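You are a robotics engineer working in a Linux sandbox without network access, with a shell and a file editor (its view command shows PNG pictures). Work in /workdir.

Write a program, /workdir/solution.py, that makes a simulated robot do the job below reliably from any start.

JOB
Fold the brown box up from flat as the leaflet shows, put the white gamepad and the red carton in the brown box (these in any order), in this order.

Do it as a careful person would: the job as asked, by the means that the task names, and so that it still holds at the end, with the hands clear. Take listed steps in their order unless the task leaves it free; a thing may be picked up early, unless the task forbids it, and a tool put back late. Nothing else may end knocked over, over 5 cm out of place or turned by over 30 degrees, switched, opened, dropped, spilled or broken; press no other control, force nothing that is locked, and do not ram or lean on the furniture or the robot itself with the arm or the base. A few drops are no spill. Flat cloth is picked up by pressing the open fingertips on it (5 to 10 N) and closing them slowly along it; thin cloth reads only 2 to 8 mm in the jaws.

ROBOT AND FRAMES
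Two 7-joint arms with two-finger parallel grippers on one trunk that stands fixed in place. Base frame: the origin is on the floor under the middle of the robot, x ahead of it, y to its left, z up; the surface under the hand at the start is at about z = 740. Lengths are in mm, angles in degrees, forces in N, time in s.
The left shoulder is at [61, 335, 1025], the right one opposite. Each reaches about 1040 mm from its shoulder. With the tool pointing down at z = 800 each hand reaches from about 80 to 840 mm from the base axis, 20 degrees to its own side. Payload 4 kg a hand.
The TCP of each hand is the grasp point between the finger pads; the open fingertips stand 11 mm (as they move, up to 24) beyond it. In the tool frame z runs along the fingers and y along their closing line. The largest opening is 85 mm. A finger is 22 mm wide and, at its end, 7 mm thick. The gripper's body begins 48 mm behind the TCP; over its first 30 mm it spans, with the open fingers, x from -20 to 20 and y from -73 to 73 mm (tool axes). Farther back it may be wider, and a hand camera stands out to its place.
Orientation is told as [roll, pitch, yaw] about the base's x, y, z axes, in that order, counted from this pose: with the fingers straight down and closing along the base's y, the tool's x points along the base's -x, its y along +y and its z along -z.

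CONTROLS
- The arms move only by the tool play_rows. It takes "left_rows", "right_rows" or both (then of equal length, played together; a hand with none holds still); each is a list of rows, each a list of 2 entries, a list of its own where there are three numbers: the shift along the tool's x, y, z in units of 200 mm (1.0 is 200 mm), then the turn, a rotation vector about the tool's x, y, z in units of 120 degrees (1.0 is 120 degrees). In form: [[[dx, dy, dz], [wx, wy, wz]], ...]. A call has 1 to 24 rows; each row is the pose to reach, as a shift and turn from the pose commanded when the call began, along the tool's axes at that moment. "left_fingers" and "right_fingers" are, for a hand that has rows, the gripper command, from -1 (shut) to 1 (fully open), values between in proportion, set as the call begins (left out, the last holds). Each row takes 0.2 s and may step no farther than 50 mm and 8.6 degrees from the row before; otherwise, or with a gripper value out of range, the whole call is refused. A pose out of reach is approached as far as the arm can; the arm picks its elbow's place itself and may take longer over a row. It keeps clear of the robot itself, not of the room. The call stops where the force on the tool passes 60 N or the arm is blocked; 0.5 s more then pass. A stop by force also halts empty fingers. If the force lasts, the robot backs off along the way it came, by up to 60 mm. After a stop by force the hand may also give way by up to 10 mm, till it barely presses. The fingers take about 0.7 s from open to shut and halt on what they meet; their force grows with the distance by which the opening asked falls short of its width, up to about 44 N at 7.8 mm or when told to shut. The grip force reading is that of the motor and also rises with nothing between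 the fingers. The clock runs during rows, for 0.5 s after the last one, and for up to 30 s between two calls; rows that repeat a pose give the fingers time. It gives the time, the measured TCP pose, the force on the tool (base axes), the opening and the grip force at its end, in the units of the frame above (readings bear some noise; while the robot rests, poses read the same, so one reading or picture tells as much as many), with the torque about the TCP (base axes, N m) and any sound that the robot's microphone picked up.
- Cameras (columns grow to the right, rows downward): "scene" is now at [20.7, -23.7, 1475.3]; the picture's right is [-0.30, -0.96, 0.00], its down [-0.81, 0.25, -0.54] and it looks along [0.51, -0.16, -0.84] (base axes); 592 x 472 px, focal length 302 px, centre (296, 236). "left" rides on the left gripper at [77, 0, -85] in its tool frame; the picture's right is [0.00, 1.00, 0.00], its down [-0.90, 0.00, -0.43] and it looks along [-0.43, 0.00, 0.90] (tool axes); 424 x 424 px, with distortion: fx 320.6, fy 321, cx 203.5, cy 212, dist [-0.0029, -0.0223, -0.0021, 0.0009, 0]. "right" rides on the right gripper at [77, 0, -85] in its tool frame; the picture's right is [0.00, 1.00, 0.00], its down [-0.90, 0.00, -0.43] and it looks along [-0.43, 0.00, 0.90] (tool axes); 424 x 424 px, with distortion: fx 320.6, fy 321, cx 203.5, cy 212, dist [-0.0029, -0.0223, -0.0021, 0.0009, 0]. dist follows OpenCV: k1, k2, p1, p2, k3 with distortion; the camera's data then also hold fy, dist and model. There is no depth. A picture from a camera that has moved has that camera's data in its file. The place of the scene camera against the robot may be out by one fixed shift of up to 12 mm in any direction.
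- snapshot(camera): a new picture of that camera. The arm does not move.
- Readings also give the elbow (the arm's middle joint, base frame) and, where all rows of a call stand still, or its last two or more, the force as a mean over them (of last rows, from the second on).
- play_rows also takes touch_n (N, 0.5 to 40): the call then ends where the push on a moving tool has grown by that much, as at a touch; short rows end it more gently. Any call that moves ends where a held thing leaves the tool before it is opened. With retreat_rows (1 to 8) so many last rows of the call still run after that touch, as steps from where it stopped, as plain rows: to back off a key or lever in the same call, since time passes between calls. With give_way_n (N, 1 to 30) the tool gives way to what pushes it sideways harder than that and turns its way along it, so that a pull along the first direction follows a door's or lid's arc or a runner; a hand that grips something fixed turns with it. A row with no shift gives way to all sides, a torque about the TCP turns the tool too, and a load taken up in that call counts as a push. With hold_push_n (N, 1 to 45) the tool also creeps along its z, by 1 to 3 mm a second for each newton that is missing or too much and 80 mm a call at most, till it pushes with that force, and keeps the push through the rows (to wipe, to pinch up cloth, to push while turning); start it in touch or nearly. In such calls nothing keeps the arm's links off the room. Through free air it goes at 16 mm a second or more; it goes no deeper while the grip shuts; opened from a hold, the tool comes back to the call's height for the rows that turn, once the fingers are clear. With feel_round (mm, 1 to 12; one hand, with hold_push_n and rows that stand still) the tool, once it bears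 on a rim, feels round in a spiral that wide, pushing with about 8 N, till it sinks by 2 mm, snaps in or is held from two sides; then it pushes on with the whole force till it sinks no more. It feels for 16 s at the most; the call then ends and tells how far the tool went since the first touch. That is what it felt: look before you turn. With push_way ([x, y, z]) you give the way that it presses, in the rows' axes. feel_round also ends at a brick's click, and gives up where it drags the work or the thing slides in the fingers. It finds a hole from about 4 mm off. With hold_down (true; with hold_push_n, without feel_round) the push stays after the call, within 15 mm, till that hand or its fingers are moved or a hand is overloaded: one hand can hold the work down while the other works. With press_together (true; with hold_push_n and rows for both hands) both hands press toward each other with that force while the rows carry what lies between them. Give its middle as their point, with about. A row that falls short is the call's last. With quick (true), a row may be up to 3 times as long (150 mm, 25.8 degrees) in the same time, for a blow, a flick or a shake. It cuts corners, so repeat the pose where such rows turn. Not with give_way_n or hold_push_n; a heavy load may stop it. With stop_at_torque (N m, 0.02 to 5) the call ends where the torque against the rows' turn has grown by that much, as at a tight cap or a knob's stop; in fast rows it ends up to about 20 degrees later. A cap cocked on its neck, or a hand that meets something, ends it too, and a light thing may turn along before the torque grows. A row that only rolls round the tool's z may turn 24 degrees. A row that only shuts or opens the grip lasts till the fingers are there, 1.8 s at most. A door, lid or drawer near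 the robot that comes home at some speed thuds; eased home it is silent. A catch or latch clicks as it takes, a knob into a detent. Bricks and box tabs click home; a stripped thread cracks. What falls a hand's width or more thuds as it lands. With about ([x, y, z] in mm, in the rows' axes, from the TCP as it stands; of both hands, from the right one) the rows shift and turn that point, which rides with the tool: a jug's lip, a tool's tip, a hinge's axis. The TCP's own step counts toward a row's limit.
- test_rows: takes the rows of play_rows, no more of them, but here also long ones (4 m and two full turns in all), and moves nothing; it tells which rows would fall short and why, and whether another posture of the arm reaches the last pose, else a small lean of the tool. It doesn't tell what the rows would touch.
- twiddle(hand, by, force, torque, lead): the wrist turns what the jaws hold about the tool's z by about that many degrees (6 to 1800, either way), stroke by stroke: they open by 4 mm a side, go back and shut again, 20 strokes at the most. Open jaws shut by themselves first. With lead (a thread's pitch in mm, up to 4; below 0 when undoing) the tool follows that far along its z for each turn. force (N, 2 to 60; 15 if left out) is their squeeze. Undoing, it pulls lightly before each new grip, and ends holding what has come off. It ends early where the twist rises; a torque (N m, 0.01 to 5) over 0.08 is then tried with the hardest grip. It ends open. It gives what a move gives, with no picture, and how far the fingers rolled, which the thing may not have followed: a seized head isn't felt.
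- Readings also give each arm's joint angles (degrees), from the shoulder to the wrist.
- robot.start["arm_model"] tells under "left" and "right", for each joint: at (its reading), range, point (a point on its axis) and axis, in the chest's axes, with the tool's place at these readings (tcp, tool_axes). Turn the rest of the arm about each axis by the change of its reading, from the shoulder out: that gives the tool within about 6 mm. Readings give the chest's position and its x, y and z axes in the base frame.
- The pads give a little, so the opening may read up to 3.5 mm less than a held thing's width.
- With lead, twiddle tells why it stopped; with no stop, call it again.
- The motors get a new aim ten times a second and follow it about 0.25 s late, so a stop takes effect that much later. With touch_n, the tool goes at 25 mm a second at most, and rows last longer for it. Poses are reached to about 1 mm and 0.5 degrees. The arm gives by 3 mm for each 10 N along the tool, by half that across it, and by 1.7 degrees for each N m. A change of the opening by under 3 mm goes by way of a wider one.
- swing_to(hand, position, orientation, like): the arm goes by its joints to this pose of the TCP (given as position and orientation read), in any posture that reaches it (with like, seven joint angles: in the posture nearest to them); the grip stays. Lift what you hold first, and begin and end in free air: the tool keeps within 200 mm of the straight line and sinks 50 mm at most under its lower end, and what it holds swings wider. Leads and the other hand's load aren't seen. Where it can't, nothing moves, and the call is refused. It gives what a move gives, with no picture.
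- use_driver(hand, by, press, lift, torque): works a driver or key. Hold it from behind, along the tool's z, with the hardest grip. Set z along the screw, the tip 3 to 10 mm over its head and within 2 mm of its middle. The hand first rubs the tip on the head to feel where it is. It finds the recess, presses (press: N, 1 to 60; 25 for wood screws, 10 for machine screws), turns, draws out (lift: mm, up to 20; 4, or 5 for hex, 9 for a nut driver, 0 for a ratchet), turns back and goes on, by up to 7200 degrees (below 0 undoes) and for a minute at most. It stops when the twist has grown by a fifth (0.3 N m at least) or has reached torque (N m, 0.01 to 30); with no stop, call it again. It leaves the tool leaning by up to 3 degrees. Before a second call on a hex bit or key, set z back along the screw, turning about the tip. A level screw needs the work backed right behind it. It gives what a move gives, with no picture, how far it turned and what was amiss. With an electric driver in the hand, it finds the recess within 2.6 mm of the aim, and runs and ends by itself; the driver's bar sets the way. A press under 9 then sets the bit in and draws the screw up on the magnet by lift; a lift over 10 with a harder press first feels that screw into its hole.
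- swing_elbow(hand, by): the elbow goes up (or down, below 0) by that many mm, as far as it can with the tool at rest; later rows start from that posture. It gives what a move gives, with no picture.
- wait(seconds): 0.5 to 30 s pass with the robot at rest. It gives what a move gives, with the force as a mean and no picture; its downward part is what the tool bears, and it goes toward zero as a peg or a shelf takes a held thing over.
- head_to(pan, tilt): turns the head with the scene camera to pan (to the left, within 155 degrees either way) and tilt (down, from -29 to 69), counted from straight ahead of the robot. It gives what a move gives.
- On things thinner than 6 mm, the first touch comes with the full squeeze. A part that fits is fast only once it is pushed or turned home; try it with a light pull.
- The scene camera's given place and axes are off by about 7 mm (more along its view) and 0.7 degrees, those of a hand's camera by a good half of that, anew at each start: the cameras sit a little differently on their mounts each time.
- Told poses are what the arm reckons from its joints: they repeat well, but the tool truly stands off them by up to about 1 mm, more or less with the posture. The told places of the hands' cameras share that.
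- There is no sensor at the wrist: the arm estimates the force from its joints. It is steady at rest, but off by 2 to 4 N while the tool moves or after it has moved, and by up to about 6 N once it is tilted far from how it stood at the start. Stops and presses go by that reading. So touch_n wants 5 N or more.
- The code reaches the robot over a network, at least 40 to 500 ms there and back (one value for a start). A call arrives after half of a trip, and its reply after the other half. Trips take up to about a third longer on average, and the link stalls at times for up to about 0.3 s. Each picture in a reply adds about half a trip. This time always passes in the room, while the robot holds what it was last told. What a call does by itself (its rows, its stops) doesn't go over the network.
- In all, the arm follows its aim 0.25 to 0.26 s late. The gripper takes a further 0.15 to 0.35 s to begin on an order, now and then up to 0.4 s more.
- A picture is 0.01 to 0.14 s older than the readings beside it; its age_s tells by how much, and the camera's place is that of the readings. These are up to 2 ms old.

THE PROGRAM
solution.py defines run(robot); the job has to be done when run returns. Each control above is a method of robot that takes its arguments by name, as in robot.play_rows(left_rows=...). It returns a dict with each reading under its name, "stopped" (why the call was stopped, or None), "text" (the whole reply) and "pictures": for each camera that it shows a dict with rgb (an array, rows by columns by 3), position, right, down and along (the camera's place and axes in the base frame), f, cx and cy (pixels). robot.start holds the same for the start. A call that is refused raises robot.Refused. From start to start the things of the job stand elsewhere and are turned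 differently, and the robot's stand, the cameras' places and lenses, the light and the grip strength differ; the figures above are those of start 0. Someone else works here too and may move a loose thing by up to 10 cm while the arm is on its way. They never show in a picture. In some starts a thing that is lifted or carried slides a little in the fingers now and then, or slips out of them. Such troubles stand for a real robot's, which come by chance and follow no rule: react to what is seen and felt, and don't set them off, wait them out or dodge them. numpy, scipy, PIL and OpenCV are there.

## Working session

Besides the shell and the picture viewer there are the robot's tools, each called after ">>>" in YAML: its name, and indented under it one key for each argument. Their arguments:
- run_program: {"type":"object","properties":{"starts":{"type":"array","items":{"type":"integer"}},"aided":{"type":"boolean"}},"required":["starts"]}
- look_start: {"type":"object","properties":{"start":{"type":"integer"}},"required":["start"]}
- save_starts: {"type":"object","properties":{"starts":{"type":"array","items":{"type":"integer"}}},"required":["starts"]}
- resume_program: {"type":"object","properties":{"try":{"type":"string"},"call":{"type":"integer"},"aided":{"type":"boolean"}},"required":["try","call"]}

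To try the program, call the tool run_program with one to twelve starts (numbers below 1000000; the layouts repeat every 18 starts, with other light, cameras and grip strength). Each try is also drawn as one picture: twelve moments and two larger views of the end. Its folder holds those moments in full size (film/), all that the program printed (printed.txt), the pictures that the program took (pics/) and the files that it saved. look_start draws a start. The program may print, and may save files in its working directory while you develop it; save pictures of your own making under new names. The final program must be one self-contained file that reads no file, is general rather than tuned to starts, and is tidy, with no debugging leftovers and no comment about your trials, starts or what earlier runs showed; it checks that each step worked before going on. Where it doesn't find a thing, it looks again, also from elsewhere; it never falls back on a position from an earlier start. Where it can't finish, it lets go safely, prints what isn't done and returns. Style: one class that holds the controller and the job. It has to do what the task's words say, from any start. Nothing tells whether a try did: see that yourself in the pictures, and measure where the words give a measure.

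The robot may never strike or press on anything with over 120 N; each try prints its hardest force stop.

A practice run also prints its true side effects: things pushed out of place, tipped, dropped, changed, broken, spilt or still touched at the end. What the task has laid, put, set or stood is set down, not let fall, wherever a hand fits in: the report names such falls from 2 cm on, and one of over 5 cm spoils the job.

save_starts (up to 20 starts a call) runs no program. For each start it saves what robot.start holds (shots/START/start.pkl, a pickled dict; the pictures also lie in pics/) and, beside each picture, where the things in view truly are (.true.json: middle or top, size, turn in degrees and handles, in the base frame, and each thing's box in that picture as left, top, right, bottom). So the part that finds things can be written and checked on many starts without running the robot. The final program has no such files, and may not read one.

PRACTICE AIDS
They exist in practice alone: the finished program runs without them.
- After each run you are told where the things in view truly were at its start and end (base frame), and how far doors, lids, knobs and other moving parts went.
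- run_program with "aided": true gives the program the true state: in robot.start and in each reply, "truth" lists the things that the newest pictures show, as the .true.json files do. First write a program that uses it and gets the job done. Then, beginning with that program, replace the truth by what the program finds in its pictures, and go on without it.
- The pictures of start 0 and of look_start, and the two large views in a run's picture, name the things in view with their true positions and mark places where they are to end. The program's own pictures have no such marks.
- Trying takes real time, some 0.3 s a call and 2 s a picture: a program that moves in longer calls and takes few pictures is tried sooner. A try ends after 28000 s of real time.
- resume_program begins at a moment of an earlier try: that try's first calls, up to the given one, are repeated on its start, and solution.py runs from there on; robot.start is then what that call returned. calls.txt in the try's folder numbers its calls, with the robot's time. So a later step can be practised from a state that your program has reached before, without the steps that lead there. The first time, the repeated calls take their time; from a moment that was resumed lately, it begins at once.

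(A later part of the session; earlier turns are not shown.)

```bash
cd /workdir; cut -c1-190 runs/026_start2/log.txt | grep -v -e travel -e meet_edge | sed -n '3,75p' | sed 's/ w0.0//; s/ q7 [-0-9]* el[-0-9]*//; s/  */ /g'
```

```text
27 press r [ 35.5 -44.9 3. ] e10.0 F[-6.1 -2.4 20.9] F0 N0 [0. 0. 0.]
29 press r [ 35.5 -44.7 2.8] e23.4 F[-2.6 -2.8 41.6] F0 N0 [0. 0. 0.]
30 press r [ 35.6 -44.8 2.8] e25.5 F[ 4.1 1.2 38.7] F0 N0 [0. 0. 0.]
31 press r [ 35.7 -44.7 2.8] e25.6 F[ 3.3 0.2 43. ] F0 N0 [0. 0. 0.]
 LOOK 4 [434. -15. 3.] F0 N0
44 fold_wall l [-145.2 25.6 44.6] e1.1 F[-0.9 -1. 0.4] F0 N13 [ 1. 1. -1.]
46 fold_wall l [-145.7 24.7 6. ] e0.4 F[-0.6 1.1 1.1] F0 N13 [ 1. 1. -1.]
49 fold_wall l [-37.3 40.5 29.9] e9.4 F[-10.5 1.6 18. ] F0 N144 L[0 -17|0 0 0] R[0 -17|0 0 0] [ 1. 1. -1.]
60 wait l [-34.7 40.3 26.2] e5.3 F[-5.5 0.3 10.4] F0 N150 L[0 -39|0 0 0] R[0 -39|0 0 0] [ 1. 1. -1.]
63 fold_wall l [-108.9 25.3 37.2] e0.5 F[0.5 0.4 0.6] F0 N89 L[0 -19|0 0 0] R[0 -19|0 0 0] [ 1. 1. -1.]
 LOOK 5 [435. -14. 2.] F0 N89 L[0 -19|0 0 0] R[0 -19|0 0 0]
68 let_go r [ 35.4 -45.3 15.6] e1.3 F[-0.8 0.4 -1.8] F0 N89 L[0 -19|0 0 0] R[0 -19|0 0 0] [0. 0. 0.]
76 press l [-33.9 44.3 2.7] e9.8 F[-4. 2.2 24.1] F0 N89 L[0 -19|0 0 0] R[0 -19|0 0 0] [0. 0. 0.]
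77 press l [-33.9 44.2 2.4] e20.0 F[-8.2 3.4 46.3] F0 N89 L[0 -19|0 0 0] R[0 -19|0 0 0] [0. 0. 0.]
78 press l [-33.8 44.2 2.5] e18.2 F[-4. -1.8 40.8] F0 N89 L[0 -19|0 0 0] R[0 -19|0 0 0] [0. 0. 0.]
80 press l [-33.8 44.3 2.5] e18.2 F[-4. -1.9 40.8] F0 N89 L[0 -19|0 0 0] R[0 -19|0 0 0] [0. 0. 0.]
 LOOK 6 [435. -14. 2.] F0 N89 L[0 -19|0 0 0] R[0 -19|0 0 0]
98 fold_wall r [146.2 -25.3 43.7] e1.4 F[-1.5 -0.1 -0.6] F14 N89 L[0 -19|0 0 0] R[0 -19|0 0 0] [-1. -1. -1.]
99 fold_wall r [145.7 -24.9 4.7] e1.3 F[-1. 0.3 1. ] F14 N89 L[0 -19|0 0 0] R[0 -19|0 0 0] [-1. -1. -1.]
102 fold_wall r [ 40.8 -41.8 30.8] e11.8 F[ 3.3 -0.4 13.9] F141 N89 L[-10 -19|0 0 0] R[-10 -19|0 0 0] [-1. -1. -1.]
114 wait r [ 38.7 -41.8 28. ] e8.3 F[ 2.8 -0.8 10.7] F146 N89 L[-25 -19|0 0 0] R[-25 -19|0 0 0] [-1. -1. -1.]
116 fold_wall r [110.6 -25.3 36. ] e1.8 F[-2.1 -0.2 1. ] F86 N89 L[-11 -19|0 0 0] R[-11 -19|0 0 0] [-1. -1. -1.]
125 settle r [ 9.8 -120.3 209.8] e0.4 F[ 0.6 -0. 0.6] F86 N89 L[-11 -19|0 0 0] R[-11 -19|0 0 0] [-1. -1. -1.]
 LOOK 7 [434. -15. 1.] F86 N89 L[-11 -19|0 0 0] R[-11 -19|0 0 0]
127 let_go l [-32.9 44.2 14.9] e1.8 F[-0.2 -1.2 -1.7] F86 N89 L[-11 -19|0 0 0] R[-11 -19|0 0 0] [0. 0. 0.]
129 press l [49.1 50.3 10.7] e1.7 F[-1.4 -0.1 0.6] F86 N89 L[-11 -19|0 0 0] R[-11 -19|0 0 0] [0. 0. 0.]
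131 press l [49.1 49.5 2.6] e9.7 F[-3.6 4.7 23.4] F86 N89 L[-11 -19|0 0 0] R[-11 -19|0 0 0] [1. 0. 0.]
133 press l [49.1 49.4 2.5] e17.5 F[-3.8 1.8 34.8] F86 N89 L[-11 -19|0 0 0] R[-11 -19|0 0 0] [1. 0. 0.]
134 press l [49.2 49.4 2.4] e17.5 F[-4. 1.9 37. ] F86 N89 L[-11 -19|0 0 0] R[-11 -19|0 0 0] [1. 0. 0.]
 LOOK 8 [435. -15. 1.] F86 N89 L[-11 -19|0 0 0] R[-11 -19|0 0 0]
146 fold_ear r [ 41.3 -64.5 25.9] e0.5 F[-2.7 -1.8 -0.5] F80 N89 L[-11 -19|0 0 0] R[160 -19|0 0 0] [0. 0. 0.]
150 wait r [ 41.3 -65. 26.1] e0.9 F[-2.5 -0.9 -0.2] F79 N89 L[-11 -19|0 0 0] R[159 -19|0 0 0] [0. 0. 0.]
153 fold_ear r [ 26.2 -130.6 25.6] e0.7 F[-3.2 2.5 0.2] F79 N89 L[-11 -19|0 0 0] R[92 -19|0 0 0] [0. 0. 0.]
 LOOK 9 [435. -15. 1.] F79 N89 L[-11 -19|0 0 0] R[92 -19|0 0 0]
162 let_go l [49.7 49.1 15.2] e1.7 F[-0.1 0.9 -0.9] F79 N89 L[-11 -19|0 0 0] R[92 -19|0 0 0] [ 0. -1. 0.]
164 press l [-47.9 49.8 10.3] e1.8 F[0.6 0.2 1.4] F79 N89 L[-11 -19|0 0 0] R[92 -19|0 0 0] [ 0. -1. 0.]
166 press l [-47.1 49.7 2.5] e9.6 F[-4.9 3.6 29. ] F79 N89 L[-11 -19|0 0 0] R[92 -19|0 0 0] [ 0. -1. 0.]
168 press l [-47.1 49.6 2.5] e14.3 F[-3. 1.7 36.7] F79 N89 L[-11 -19|0 0 0] R[92 -19|0 0 0] [ 0. -1. 0.]
169 press l [-47.1 49.6 2.5] e14.3 F[-2.5 1.2 34.8] F79 N89 L[-11 -19|0 0 0] R[92 -19|0 0 0] [ 0. -1. 0.]
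 LOOK 10 [435. -16. 1.] F79 N89 L[-11 -19|0 0 0] R[92 -19|0 0 0]
176 fold_ear r [-39.9 -64.2 25.5] e1.2 F[ 0.2 -1.2 -1.7] F79 N83 L[-11 -19|0 0 0] R[92 160|0 0 0] [0. 0. 0.]
180 wait r [-39.9 -64.1 25.6] e1.2 F[ 0.4 -0.5 -1.4] F79 N83 L[-11 -19|0 0 0] R[92 160|0 0 0] [0. 0. 0.]
183 fold_ear r [ -25.2 -130.2 25.4] e0.8 F[ 0.1 1.2 -1.3] F79 N83 L[-11 -19|0 0 0] R[92 93|0 0 0] [0. 0. 0.]
 LOOK 11 [435. -16. 1.] F79 N83 L[-11 -19|0 0 0] R[92 93|0 0 0]
188 let_go l [-45.8 50.4 14.6] e2.2 F[ 0.3 0.2 -0.9] F79 N83 L[-11 -19|0 0 0] R[92 93|0 0 0] [0. 0. 0.]
194 settle r [ 51.7 -49.8 22. ] e10.7 F[-4.8 2.3 39.2] F85 N83 L[-11 -19|0 0 0] R[84 93|2 0 0] [1. 0. 0.]
196 settle r [ 51.5 -49.1 22.6] e11.2 F[-5.7 -0. 56.2] F85 N83 L[-11 -19|0 0 0] R[83 93|2 0 0] [1. 1. 0.]
197 settle r [ 52.4 -48.6 22.1] e0.0 F[-0.5 0.8 1.4] F84 N83 L[-11 -19|0 0 0] R[82 93|1 0 0] [ 2. -1. -1.] stopped in row 2 (right hand): the force on the tool passed it
199 press r [ 54.3 -48.1 18.7] e26.5 F[-8.5 -0.1 46.8] F85 N83 L[-11 -19|0 0 0] R[83 92|2 0 0] [ 3. -1. -1.]
201 press r [ 47.7 -48.6 18.6] e19.9 F[-3.7 1.2 35.2] F90 N83 L[-11 -19|0 0 0] R[79 92|2 0 0] [ 3. -1. -1.]
202 press r [ 47.4 -48.6 18.5] e19.7 F[-4.3 1.1 35. ] F91 N83 L[-11 -19|0 0 0] R[78 92|2 0 0] [ 3. -1. -1.]
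 LOOK 12 [439. -17. 0.] F91 N83 L[-11 -19|0 0 0] R[78 92|2 0 0]
205 let_go r [ 43.1 -47.5 31.7] e1.6 F[-1. -0.4 -1.7] F87 N83 L[-11 -19|0 0 0] R[78 92|1 0 0] [ 1. -2. -1.]
209 settle r [ 10.5 -120. 210.2] e0.6 F[-0.2 0.1 0.5] F87 N83 L[-11 -19|0 0 0] R[78 92|1 0 0] [ 1. -2. -1.]
213 settle r [ 51. -49.2 20.3] e8.8 F[-3. -0.5 32.2] F86 N83 L[-11 -19|0 0 0] R[80 92|1 0 0] [ 1. -2. -1.]
215 settle r [ 49.8 -49.3 20.2] e8.4 F[-5.5 1.5 45.7] F88 N83 L[-11 -19|0 0 0] R[79 92|1 0 0] [ 1. -2. -1.]
216 settle r [ 51.7 -49.1 20.3] e9.1 F[-2.8 2. 58.2] F88 N83 L[-11 -19|0 0 0] R[80 92|2 0 0] [ 2. -2. -1.]
217 press r [ 54.5 -52.3 19.9] e0.0 F[ 0.1 -1.1 0.3] F84 N83 L[-11 -19|0 0 0] R[80 92|1 0 0] [ 3. -3. -2.] stopped in row 2 (right hand): the force on the tool passed its
 LOOK 13 [442. -20. -2.] F84 N83 L[-11 -19|0 0 0] R[80 92|1 0 0]
220 let_go r [ 51.4 -44.5 33.8] e3.5 F[-1.2 0.7 -1.3] F84 N83 L[-11 -19|0 0 0] R[80 92|1 0 0] [0. 0. 0.]
221 settle r [ 53.5 -47. 33.7] e0.6 F[-1.2 0.9 -0.1] F84 N83 L[-11 -19|0 0 0] R[80 92|1 0 0] [0. 0. 0.]
227 settle r [ 51.3 -48.7 21.9] e10.5 F[-4.2 1.4 37.5] F84 N83 L[-11 -19|0 0 0] R[82 92|1 0 0] [0. 0. 0.]
229 settle r [ 50.5 -48.9 22.1] e10.5 F[-5.7 0.4 55.5] F85 N83 L[-11 -19|0 0 0] R[82 92|2 0 0] [0. 0. 0.]
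230 settle r [ 53.5 -49.7 21.5] e0.0 F[ 0. -0.4 1. ] F83 N83 L[-11 -19|0 0 0] R[82 92|1 0 0] [ 1. -1. 0.] stopped in row 2 (right hand): the force on the tool passed it
232 press r [ 53.4 -47.3 18.5] e26.2 F[-5.8 0.2 43.6] F84 N83 L[-11 -19|0 0 0] R[82 92|1 0 0] [ 2. -2. -1.]
234 press r [ 49.3 -47.1 18.1] e21.4 F[-4.9 0.2 37. ] F88 N83 L[-11 -19|0 0 0] R[80 92|1 0 0] [ 2. -1. -1.]
235 press r [ 44.7 -47.4 17.6] e19.9 F[-6.4 1.6 34.4] F92 N83 L[-11 -19|0 0 0] R[77 92|1 0 0] [ 2. -1. -1.]
236 press r [ 45. -47.2 17.5] e19.9 F[-6.5 1.4 35.6] F92 N83 L[-11 -19|0 0 0] R[77 92|1 0 0] [ 2. -1. -1.]
 LOOK 14 [445. -21. -3.] F92 N83 L[-11 -19|0 0 0] R[77 92|1 0 0]
239 let_go r [ 42.6 -44.6 31.4] e0.9 F[-1.1 0.3 -2. ] F87 N83 L[-11 -19|0 0 0] R[76 92|1 0 0] [ 0. -1. 0.]
243 settle r [ 9.7 -119.7 210.4] e0.6 F[-2. -2.3 -1.4] F87 N83 L[-11 -19|0 0 0] R[76 92|1 0 0] [ 0. -1. 0.]
Traceback (most recent call last):
 File "solution.py", line 433, in run
```

```bash
cd /workdir; ls dev; cat dev/mk.sh; cat dev/p0_head.py dev/p2_move.py
```

```text
aid.py
base.py
exp.py
kin.py
mk.sh
mont.py
p0_head.py
p2_move.py
p4_fold.py
rect.py
run_fold.py
#!/bin/bash
cd /workdir; cat dev/p?_*.py dev/aid.py - > solution.py; python3 -m py_compile solution.py
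"""Fold the flat brown box up, then put the red carton and the white gamepad into it.

Box frame: the origin is on the table under the middle of the base, x runs across the box (away
from the robot) and y along it (to the left). A side is +1 or -1: sx picks a long wall, sy picks
an end of the box, and also the hand on that side (+1 is the left one).

An aim is a hand's pose as six numbers: the place of the shut fingertips, the heading of the hand
camera (degrees from straight ahead) and the level part of the unit vector from tips to wrist.
"""
import math

import cv2
import numpy as np
from scipy.optimize import least_squares
from scipy.spatial.transform import Rotation

HANDS = {1: "left", -1: "right"}
TABLE = 740.0
TIP = 24.2          # shut fingertips beyond the TCP
PAD_X, PAD_Y = 11.0, 7.0    # half width and thickness of a fingertip

CARD = 2.5
HINGE_Z = 1.3
HALF_X, HALF_Y = 66.5, 108.3    # hinges of the long walls and of the end walls
EAR_Y = 104.8                   # hinges of the ears
WALL, OUTER, STRIP, INNER = 61.5, 63.0, 6.7, 58.5

ITEMS = {"red carton": (60.0, 34.0, 31.0), "white gamepad": (125.0, 52.0, 24.0)}


def cos(degrees):
    return math.cos(math.radians(degrees))


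def sin(degrees):
    return math.sin(math.radians(degrees))


def turn(degrees):
    """Rotation about the vertical."""
    return np.array([[cos(degrees), -sin(degrees), 0], [sin(degrees), cos(degrees), 0], [0, 0, 1]])


def wrap(degrees, period=360.0):
    return (degrees + period / 2) % period - period / 2


def tilt(lean):
    """The least rotation that takes the vertical to the unit vector with this level part."""
    size = math.hypot(*lean)
    scale = math.asin(size) / size if size > 1e-9 else 1.0
    return Rotation.from_rotvec([-lean[1] * scale, lean[0] * scale, 0]).as_matrix()


def tool_pose(aim):
    """TCP position and tool axes of an aim."""
    axes = tilt(aim[4:]) @ turn(aim[3]) @ np.diag([1.0, -1.0, -1.0])
    return aim[:3] - TIP * axes[:, 2], axes


def end_point(rise, roll, along, off=0.0):
    """(distance from the box's middle, height) of a point on an end's inner wall."""
    return (HALF_Y + OUTER * cos(rise) + STRIP * cos(rise + roll / 2)
            + along * cos(rise + roll) + off * sin(rise + roll),
            HINGE_Z + OUTER * sin(rise) + STRIP * sin(rise + roll / 2)
            + along * sin(rise + roll) - off * cos(rise + roll))


class BoxJob:
    """The controller and the job."""

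    def __init__(self, robot):
        self.robot = robot
        self.reading = robot.start
        self.aim = {side: np.zeros(6) for side in HANDS}
        self.holder = None
        self.box = None
        self.items = {}
        chest = np.array(robot.start["chest position"])
        self.shoulder = {side: chest + robot.start["arm_model"][hand]["point"][1]
                         for side, hand in HANDS.items()}

    # ------------------------------------------------------------------ moving

    def read(self, side, name):
        return np.array(self.reading[f"{HANDS[side]}_{name}"], float)

    def measured(self, side):
        """The aim at which a hand is read to stand."""
        axes = Rotation.from_euler("xyz", self.read(side, "orientation"), degrees=True).as_matrix()
        axes = axes @ np.diag([-1.0, 1.0, -1.0])
        lean = -axes[:2, 2]
        ahead = tilt(lean).T @ axes[:, 0]
        heading = self.aim[side][3]
        heading += wrap(math.degrees(math.atan2(ahead[1], ahead[0])) - heading)
        return np.r_[self.read(side, "position") + TIP * axes[:, 2], heading, lean]

    def play(self, side, aims, width=None, step=40.0, **options):
        """Moves a hand through aims in straight lines; returns why it was stopped, if it was."""
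        path = [self.aim[side]]
        for aim in aims:
            change = aim - path[-1]
            angle = abs(change[3]) + 65 * np.linalg.norm(change[4:])
            count = max(1, math.ceil(max(np.linalg.norm(change[:3]) / step, angle / 8) - 1e-6))
            path += [aim - change * (1 - k / count) for k in range(1, count + 1)]
        path = path[1:]
        if width is not None:
            options[f"{HANDS[side]}_fingers"] = float(np.clip(width / 42.5 - 1, -1, 1))
        for first in range(0, len(path), 24):
            part = path[first:first + 24]
            origin, axes = tool_pose(self.aim[side])
            options[f"{HANDS[side]}_rows"] = [
                [(axes.T @ (place - origin) / 200).tolist(),
                 (Rotation.from_matrix(axes.T @ frame).as_rotvec(degrees=True) / 120).tolist()]
                for place, frame in map(tool_pose, part)]
            self.reading = self.robot.play_rows(**options)
            if self.reading["stopped"]:
                self.aim[side] = self.measured(side)
                return self.reading["stopped"]
            self.aim[side] = part[-1]
        return None

    def wait(self, seconds):
        self.reading = self.robot.wait(seconds=seconds)

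    def settle(self, side, aim):
        """In free air: makes good what a hand stands off its aim."""
        for _ in range(3):
            error = self.measured(side) - aim
            if np.linalg.norm(error[:3]) < 2.5 and abs(error[3]) < 1.5 and np.linalg.norm(error[4:]) < 0.03:
                return True
            self.aim[side] = self.measured(side)
            self.play(side, [aim, aim])
        return False

    def travel(self, side, aim, width=None, clear=115.0):
        """Goes up to a clear height over the table, across, and down to an aim in free air."""
        up, over = self.aim[side].copy(), aim.copy()
        up[2] = max(up[2], TABLE + clear)
        over[2] = max(over[2], TABLE + clear)
        self.play(side, [up, over, aim], width)
        return self.settle(side, aim)

    def reach(self, side, tips, heading, lean=(0.0, 0.0)):
        """An aim, leant as far as it takes to keep the wrist in easy reach and between the shoulders."""
        hand, shoulder = 334.0, self.shoulder[side]
        wrist = tips[:2] + hand * np.asarray(lean)
        wrist[1] = side * min(side * wrist[1], max(side * shoulder[1], side * tips[1] - 15))
        for _ in range(2):
            rise = tips[2] + math.sqrt(hand ** 2 - np.sum((wrist - tips[:2]) ** 2)) - shoulder[2]
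            out = wrist - shoulder[:2]
            span = np.linalg.norm(out)
            wanted = np.clip(math.hypot(span, rise), 280.0, 718.0)
            wrist = shoulder[:2] + out / span * math.sqrt(wanted ** 2 - rise ** 2)
        return np.r_[tips, heading, (wrist - tips[:2]) / hand]

    def world(self, point):
        return turn(self.box[2]) @ np.asarray(point, float) + [self.box[0], self.box[1], TABLE]

    def local(self, point):
        return turn(-self.box[2]) @ (np.asarray(point[:3]) - [self.box[0], self.box[1], TABLE])

    def at(self, side, point, heading=0.0, lean=0.0):
        """An aim given in the box frame; lean is in degrees towards the hand's own end."""
        towards = turn(self.box[2])[:2, 1] * side * sin(lean)
        return self.reach(side, self.world(point), self.box[2] + heading, towards)

    def inward(self, side, sx, points):
        """A heading (box frame) that keeps the camera over the box while the tips pass these points."""
        if sx < 0:
            return 0.0
        bearings = []
        for point in points:
            out = self.world(point) - self.shoulder[side]
            bearings.append(math.degrees(math.atan2(out[1], out[0])) - self.box[2])
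        left, right = min(180.0, min(bearings) + 172), max(-180.0, max(bearings) - 172)
        own, other = (left, right) if side > 0 else (right, left)
        return own if 180 - abs(own) < 3 * (180 - abs(other)) else other

    def take_posture(self, side):
        """Swings an arm to the posture with the elbow up and the wrist in the middle of its range."""
        aim = np.array([450.0, side * 220.0, TABLE + 240, 0, 0, 0])
        self.reading = self.robot.swing_to(hand=HANDS[side], position=tool_pose(aim)[0].tolist(),
                                           orientation=[0, 0, 180], like=[15, 15, 0, 95, 0, 70, -15])
        self.aim[side] = aim
        return self.settle(side, aim)
```

```bash
cd /workdir; cat dev/p4_fold.py dev/aid.py dev/run_fold.py; ls runs; ls runs/026*
```

```text
    # ----------------------------------------------------------------- folding

    def press(self, side, x, y, force, brace=0.0):
        """Holds the base down with shut fingers, braced (N, along x) against a push to come."""
        above = self.at(side, (x, y, 12), lean=22)
        if self.holder == side:
            self.let_go()
            self.play(side, [above])
        else:
            self.withdraw()
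            self.travel(side, above, 0)
        self.holder = side
        wanted = turn(self.box[2]) @ [-brace, 0, force]
        aim = above - [0, 0, 19, 0, 0, 0]
        for _ in range(3):
            if self.play(side, [aim, aim], step=6):
                return False
            missing = wanted - self.read(side, "contact_force")
            if np.abs(missing).max() < 4:
                break
            aim = aim - np.r_[np.clip(missing / 1.7, -16, 16), 0, 0, 0]
        down = (-tool_pose(aim)[1][2]).tolist()
        stopped = self.play(side, [self.aim[side]] * 2, hold_push_n=force, hold_down=True, push_way=down)
        return not stopped and abs(self.local(self.measured(side))[2] - CARD) < 5

    def let_go(self):
        """Takes the holding hand's push away without dragging the box."""
        side, self.holder = self.holder, None
        eased = np.r_[self.measured(side)[:3], self.aim[side][3:]]
        lifted = eased + [0, 0, 14, 0, 0, 0]
        self.play(side, [eased, lifted], step=10)
        self.settle(side, lifted)

    def withdraw(self):
        """Takes the holding hand, if there is one, out to its own end."""
        side = self.holder
        if side:
            self.let_go()
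            self.travel(side, self.lookout(side), clear=150)

    def lookout(self, side):
        return self.at(side, (10, side * 120, 210))

    def hold(self, side, x, y, force, brace=0.0):
        """Holds the box down at a place, and checks with the other hand's camera that it is there."""
        for _ in range(3):
            if self.holder != side:
                self.withdraw()
            down = self.press(side, x, y, force, brace)
            self.survey(-side)
            if down and np.abs(self.local(self.measured(side))[:2] - [x, y]).max() < 7:
                return
            self.withdraw()
        raise RuntimeError("could not hold the box down")

    def meet_edge(self, side, sx, edge, y, heading):
        """Sets shut fingers against the cut edge of flat card at x = sx * edge.

        Returns the tips' distance from the middle line and their height, or None."""
        def at(x, z):
            return self.at(side, (sx * x, y, z), heading)

        self.travel(side, at(edge - 2, 12), 0)
        if not self.play(side, [at(edge - 2, -5)], step=3, touch_n=5):
            return None
        height = self.local(self.measured(side))[2] - 1.8
        outside = edge + PAD_X + 7
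        self.play(side, [at(edge - 2, height + 6), at(outside, height + 6)] + [at(outside, height)] * 2, step=10)
        if not self.play(side, [at(edge + PAD_X - 9, height)], step=2, touch_n=5):
            return None
        return abs(self.local(self.measured(side))[0]), height

    def fold_wall(self, sx, side, y, attempt):
        """Lifts a long wall by its edge, then bends it far over, so that it springs back upright."""
        self.hold(-side, -sx * 35, -side * 45, 42, sx * 5)
        heading = self.inward(side, sx, [(sx * 150, y, 0), (sx * 20, y, 0)])

        def at(x, z, y=y):
            return self.at(side, (sx * x, y, z), heading)

        if self.angles["wall", sx] < 9:
            met = self.meet_edge(side, sx, HALF_X + WALL, y, heading)
            if met is None:
                return
            radius = WALL - 9
            arc = [at(met[0] - WALL + radius * cos(a), met[1] + radius * sin(a)) for a in (0, 0, 8, 18, 28, 38, 50)]
            if self.play(side, arc + [at(146, 45)]):
                return
            self.play(side, [at(146, 6)], step=20)
        else:
            self.travel(side, at(146, 6), 0)
        clear = side * max(side * y, 42)
        sweep = [at(HALF_X + PAD_X + 57 * cos(a), 57 * sin(a) - 10) for a in (16, 28, 42, 56, 70)]
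        sweep += [at(HALF_X + PAD_X + 48 * cos(a) + HINGE_Z * sin(a), HINGE_Z + 48 * sin(a) - HINGE_Z * cos(a), clear)
                  for a in (85, 100, 115, 130, 145, 157)]
        if self.play(side, sweep, step=15):
            return
        if self.read(side, "contact_force")[2] > 4:
            self.wait(10)
        self.play(side, sweep[:2:-1], step=20)

    def fold_ear(self, sx, sy):
        """Swings an ear round, nearly on to its wall, while the holding hand keeps the wall from tipping in."""
        self.hold(-sy, sx * 48, -sy * 50, 36)
        points = [(sx * (HALF_X - 48 * sin(a)), sy * (EAR_Y + 48 * cos(a)), 26) for a in range(-62, 150, 15)]
        heading = self.inward(sy, sx, points)
        arc = [self.at(sy, point, heading) for point in points]
        self.travel(sy, arc[0], 0)
        if not self.play(sy, arc):
            self.wait(3)
            self.play(sy, arc[:-8:-1])

    def raise_end(self, sy, sx):
        """Lifts an end flap upright by its side edge."""
        self.hold(-sy, 0, -sy * 12, 42, sx * 6)
        along = 22
        start = end_point(0, 0, along)[0]
        heading = self.inward(sy, sx, [(sx * 75, sy * start, 0), (sx * 75, sy * HALF_Y, 0)])
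        met = self.meet_edge(sy, sx, 61.5, sy * start, heading)
        if met is None:
            return

        def at(a, out):
            u, z = end_point(a, 0, along - 4 * min(1, a / 30), 3 * sin(a))
            return self.at(sy, (sx * (met[0] + out), sy * u, z - HINGE_Z + met[1]), heading)

        if not self.play(sy, [at(a, -6) for a in (0, 0, 6, 15, 27, 40, 53, 66, 78, 86, 86, 86, 86, 70, 55)]):
            self.play(sy, [at(55, 12)])

    def roll_end(self, sy):
        """Pushes an end upright, rolls its inner wall over the ears and pinches the tabs home."""
        self.hold(-sy, 0, -sy * 12, 36)

        def at(u, z, width=0.0):
            """Puts the tip of the inner finger's pad at (u, z)."""
            short = TIP + 33 - math.sqrt(57.5 ** 2 - (width / 2 - 5.5) ** 2)
            return self.at(sy, (0, sy * (u + width / 2), z - short))

        rise = min(self.angles["end", sy], 50)
        push = []
        for a in np.linspace(rise - 6, 90, 7):
            u, z = end_point(a, 0, INNER)
            push.append(at(u + PAD_Y + 1, max(z - 22, 7)))
        outside = push[0] + np.r_[turn(self.box[2])[:, 1] * sy * 6, 0, 0, 0]
        self.travel(sy, outside, 0, clear=150)
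        if self.play(sy, push, step=15):
            return False
        self.play(sy, [at(*end_point(90, roll, 41, off), 50) for roll, off in ((45, 6), (45, 6), (45, 6), (70, 4))], 50, step=8)
        for roll in (120, 140, 155, 168, 178):
            u, z = end_point(90, roll, 42, HINGE_Z)
            width = HALF_Y + 3 - u
            arc = [at(*end_point(90, a, 42, HINGE_Z), 50) for a in (90, 105) if roll == 120]
            self.play(sy, arc + [at(u, z, width)] * 3, max(width, 50 * (roll == 120)), step=6)
        self.play(sy, [at(u + 1, z, 9)] * 3, 5)
        self.play(sy, [self.aim[sy]], 40)

    def fold_box(self):
        for sx in (-1, 1):
            for attempt in range(4):
                if self.angles["wall", sx] > 75:
                    break
                side = min(HANDS, key=lambda s: abs(np.linalg.norm(self.world((sx * 140, s * 25, 0))[:2] - self.shoulder[s][:2]) - 450))
                self.fold_wall(sx, side, side * 25, attempt)
                self.survey(side)
            else:
                raise RuntimeError("wall")
        for sy in (-self.holder, self.holder):
            for sx in (1, -1):
                for attempt in range(3):
                    if self.angles["ear", sx, sy] > 80:
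                        break
                    self.fold_ear(sx, sy)
                    self.survey(sy)
                else:
                    raise RuntimeError("ear")
        for sy in (-self.holder, self.holder):
            for attempt in range(4):
                if self.angles["end", sy] > 15:
                    break
                self.raise_end(sy, -1)
                self.survey(sy)
            else:
                raise RuntimeError("end")
            for attempt in range(2):
                self.roll_end(sy)
                self.survey(sy)
                if self.angles["end", sy] > 84:
                    break
            else:
                raise RuntimeError("roll")
        self.withdraw()


import pickle, traceback
np.set_printoptions(precision=1, suppress=True, linewidth=200)
class Dev(BoxJob):
    VERB=True; TRUTH=True; n=0
    def tr(self, r):
        T=self.__dict__.setdefault('T',{})
        for t in r.get('truth',[]): T[t['name']]=t
        b=T.get('brown box')
        if not b: return None,{}
        box=np.array([*b['centre'][:2],b['yaw']%180-90]); A={}
        for n,t in T.items():
            if 'now' in t and 'brown' in n:
                l=turn(-box[2])@(np.array(t['pivot'])-[box[0],box[1],0]); sx=int(np.sign(l[0])); sy=int(np.sign(l[1]))
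                k=self.__dict__.setdefault('K',{}).setdefault(n,('wall',sx) if n.endswith(('front wall','back wall')) else ('ear',sx,sy) if 'ear' in n else ('end',sy) if 'outer' in n else ('top',sy) if 'top' in n else ('in',sy))
                A[k]=t['now']
        return box,A
    def fmt(self,A):
        g=lambda *k: round(A.get(k,0))
        return f"F{g('wall',1)} N{g('wall',-1)} L[{g('ear',1,1)} {g('ear',-1,1)}|{g('end',1)} {g('top',1)} {g('in',1)}] R[{g('ear',1,-1)} {g('ear',-1,-1)}|{g('end',-1)} {g('top',-1)} {g('in',-1)}]".replace(' L[0 0|0 0 0]','').replace(' R[0 0|0 0 0]','')
    def log(self,side,tag):
        r=self.reading; box,A=self.tr(r)
        ex=[l[:90] for l in r['text'].split('\n') if not l.startswith(('left','right','chest','head','time_s','stops so','hardest')) and 'changed by as' not in l]
        if self.VERB or ex:
            m=self.measured(side); B=turn(-self.box[2]) if self.box is not None else np.eye(3)
            print(f"{r['time_s']:.0f} {tag} {HANDS[side][0]}",self.local(m) if self.box is not None else m[:3],f"e{np.linalg.norm((m-self.aim[side])[:3]):.1f} F{B@self.read(side,'contact_force')} w{self.read(side,'grip_width')} q7 {self.read(side,'joint angles')[6]:.0f} el{self.read(side,'elbow')[1]:.0f}",self.fmt(A) if A else '',(box-self.box) if box is not None and self.box is not None else '',*ex)
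    def play(self,side,*a,**k):
        r=super().play(side,*a,**k); st=traceback.extract_stack(limit=3); self.side=side
        self.log(side,st[1].name); return r
    def wait(self,s):
        super().wait(s); self.log(self.side,'wait')
    def keep(self,cam,r):
        self.n+=1; box,A=self.tr(r)
        pickle.dump(dict(cam=cam,pic=r['pictures'][cam],box=box,angles=A,T=self.T,prior=self.box,read={k:v for k,v in self.reading.items() if k not in('pictures','truth','arm_model')},aim=dict(self.aim),holder=self.holder),open(f'look_{self.n:02d}.pkl','wb'))
        return box,A
    def survey(self,side):
        if np.abs(self.aim[side]-self.lookout(side)).max()>25: self.travel(side,self.lookout(side),clear=150)
        r=self.robot.snapshot(camera=HANDS[side]); self.box,A=self.keep(HANDS[side],r); self.angles.update(A)
        print('  LOOK',self.n,self.box,self.fmt(A))
    def begin(self):
        import collections; self.angles=collections.defaultdict(float)
        if self.reading['time_s']<1:
            for s in (1,-1): self.take_posture(s)
        else:
            for s in HANDS: self.aim[s]=self.measured(s)
        self.tr(self.reading); self.box,A=self.keep('scene',self.robot.snapshot(camera='scene')); self.angles.update(A)
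def run(robot):
    import sys
    out=sys.stdout; sys.stdout=open('log.txt','w',buffering=1)
    res='OK'
    try:
        e=Dev(robot); e.begin()
        for s in HANDS: e.survey(s)
        e.fold_box()
    except Exception as x:
        traceback.print_exc(file=sys.stdout); res='FAIL '+repr(x)
    sys.stdout=out; print(res)
002_start16
003_start2
004_start2
005_start2
006_start2
007_start2
008_start2
009_start2
010_start2
011_start2
012_start2
013_start2
014_start2
015_start2
016_start2
017_start2
018_start2
019_start2
020_start2
021_start2
022_start2
023_start2
024_start2
025_start2
026_start2
calls.txt
film
film.png
log.txt
look_01.pkl
look_02.pkl
look_03.pkl
look_04.pkl
look_05.pkl
look_06.pkl
look_07.pkl
look_08.pkl
look_09.pkl
look_10.pkl
look_11.pkl
look_12.pkl
look_13.pkl
look_14.pkl
pics
printed.txt
solution.py
```

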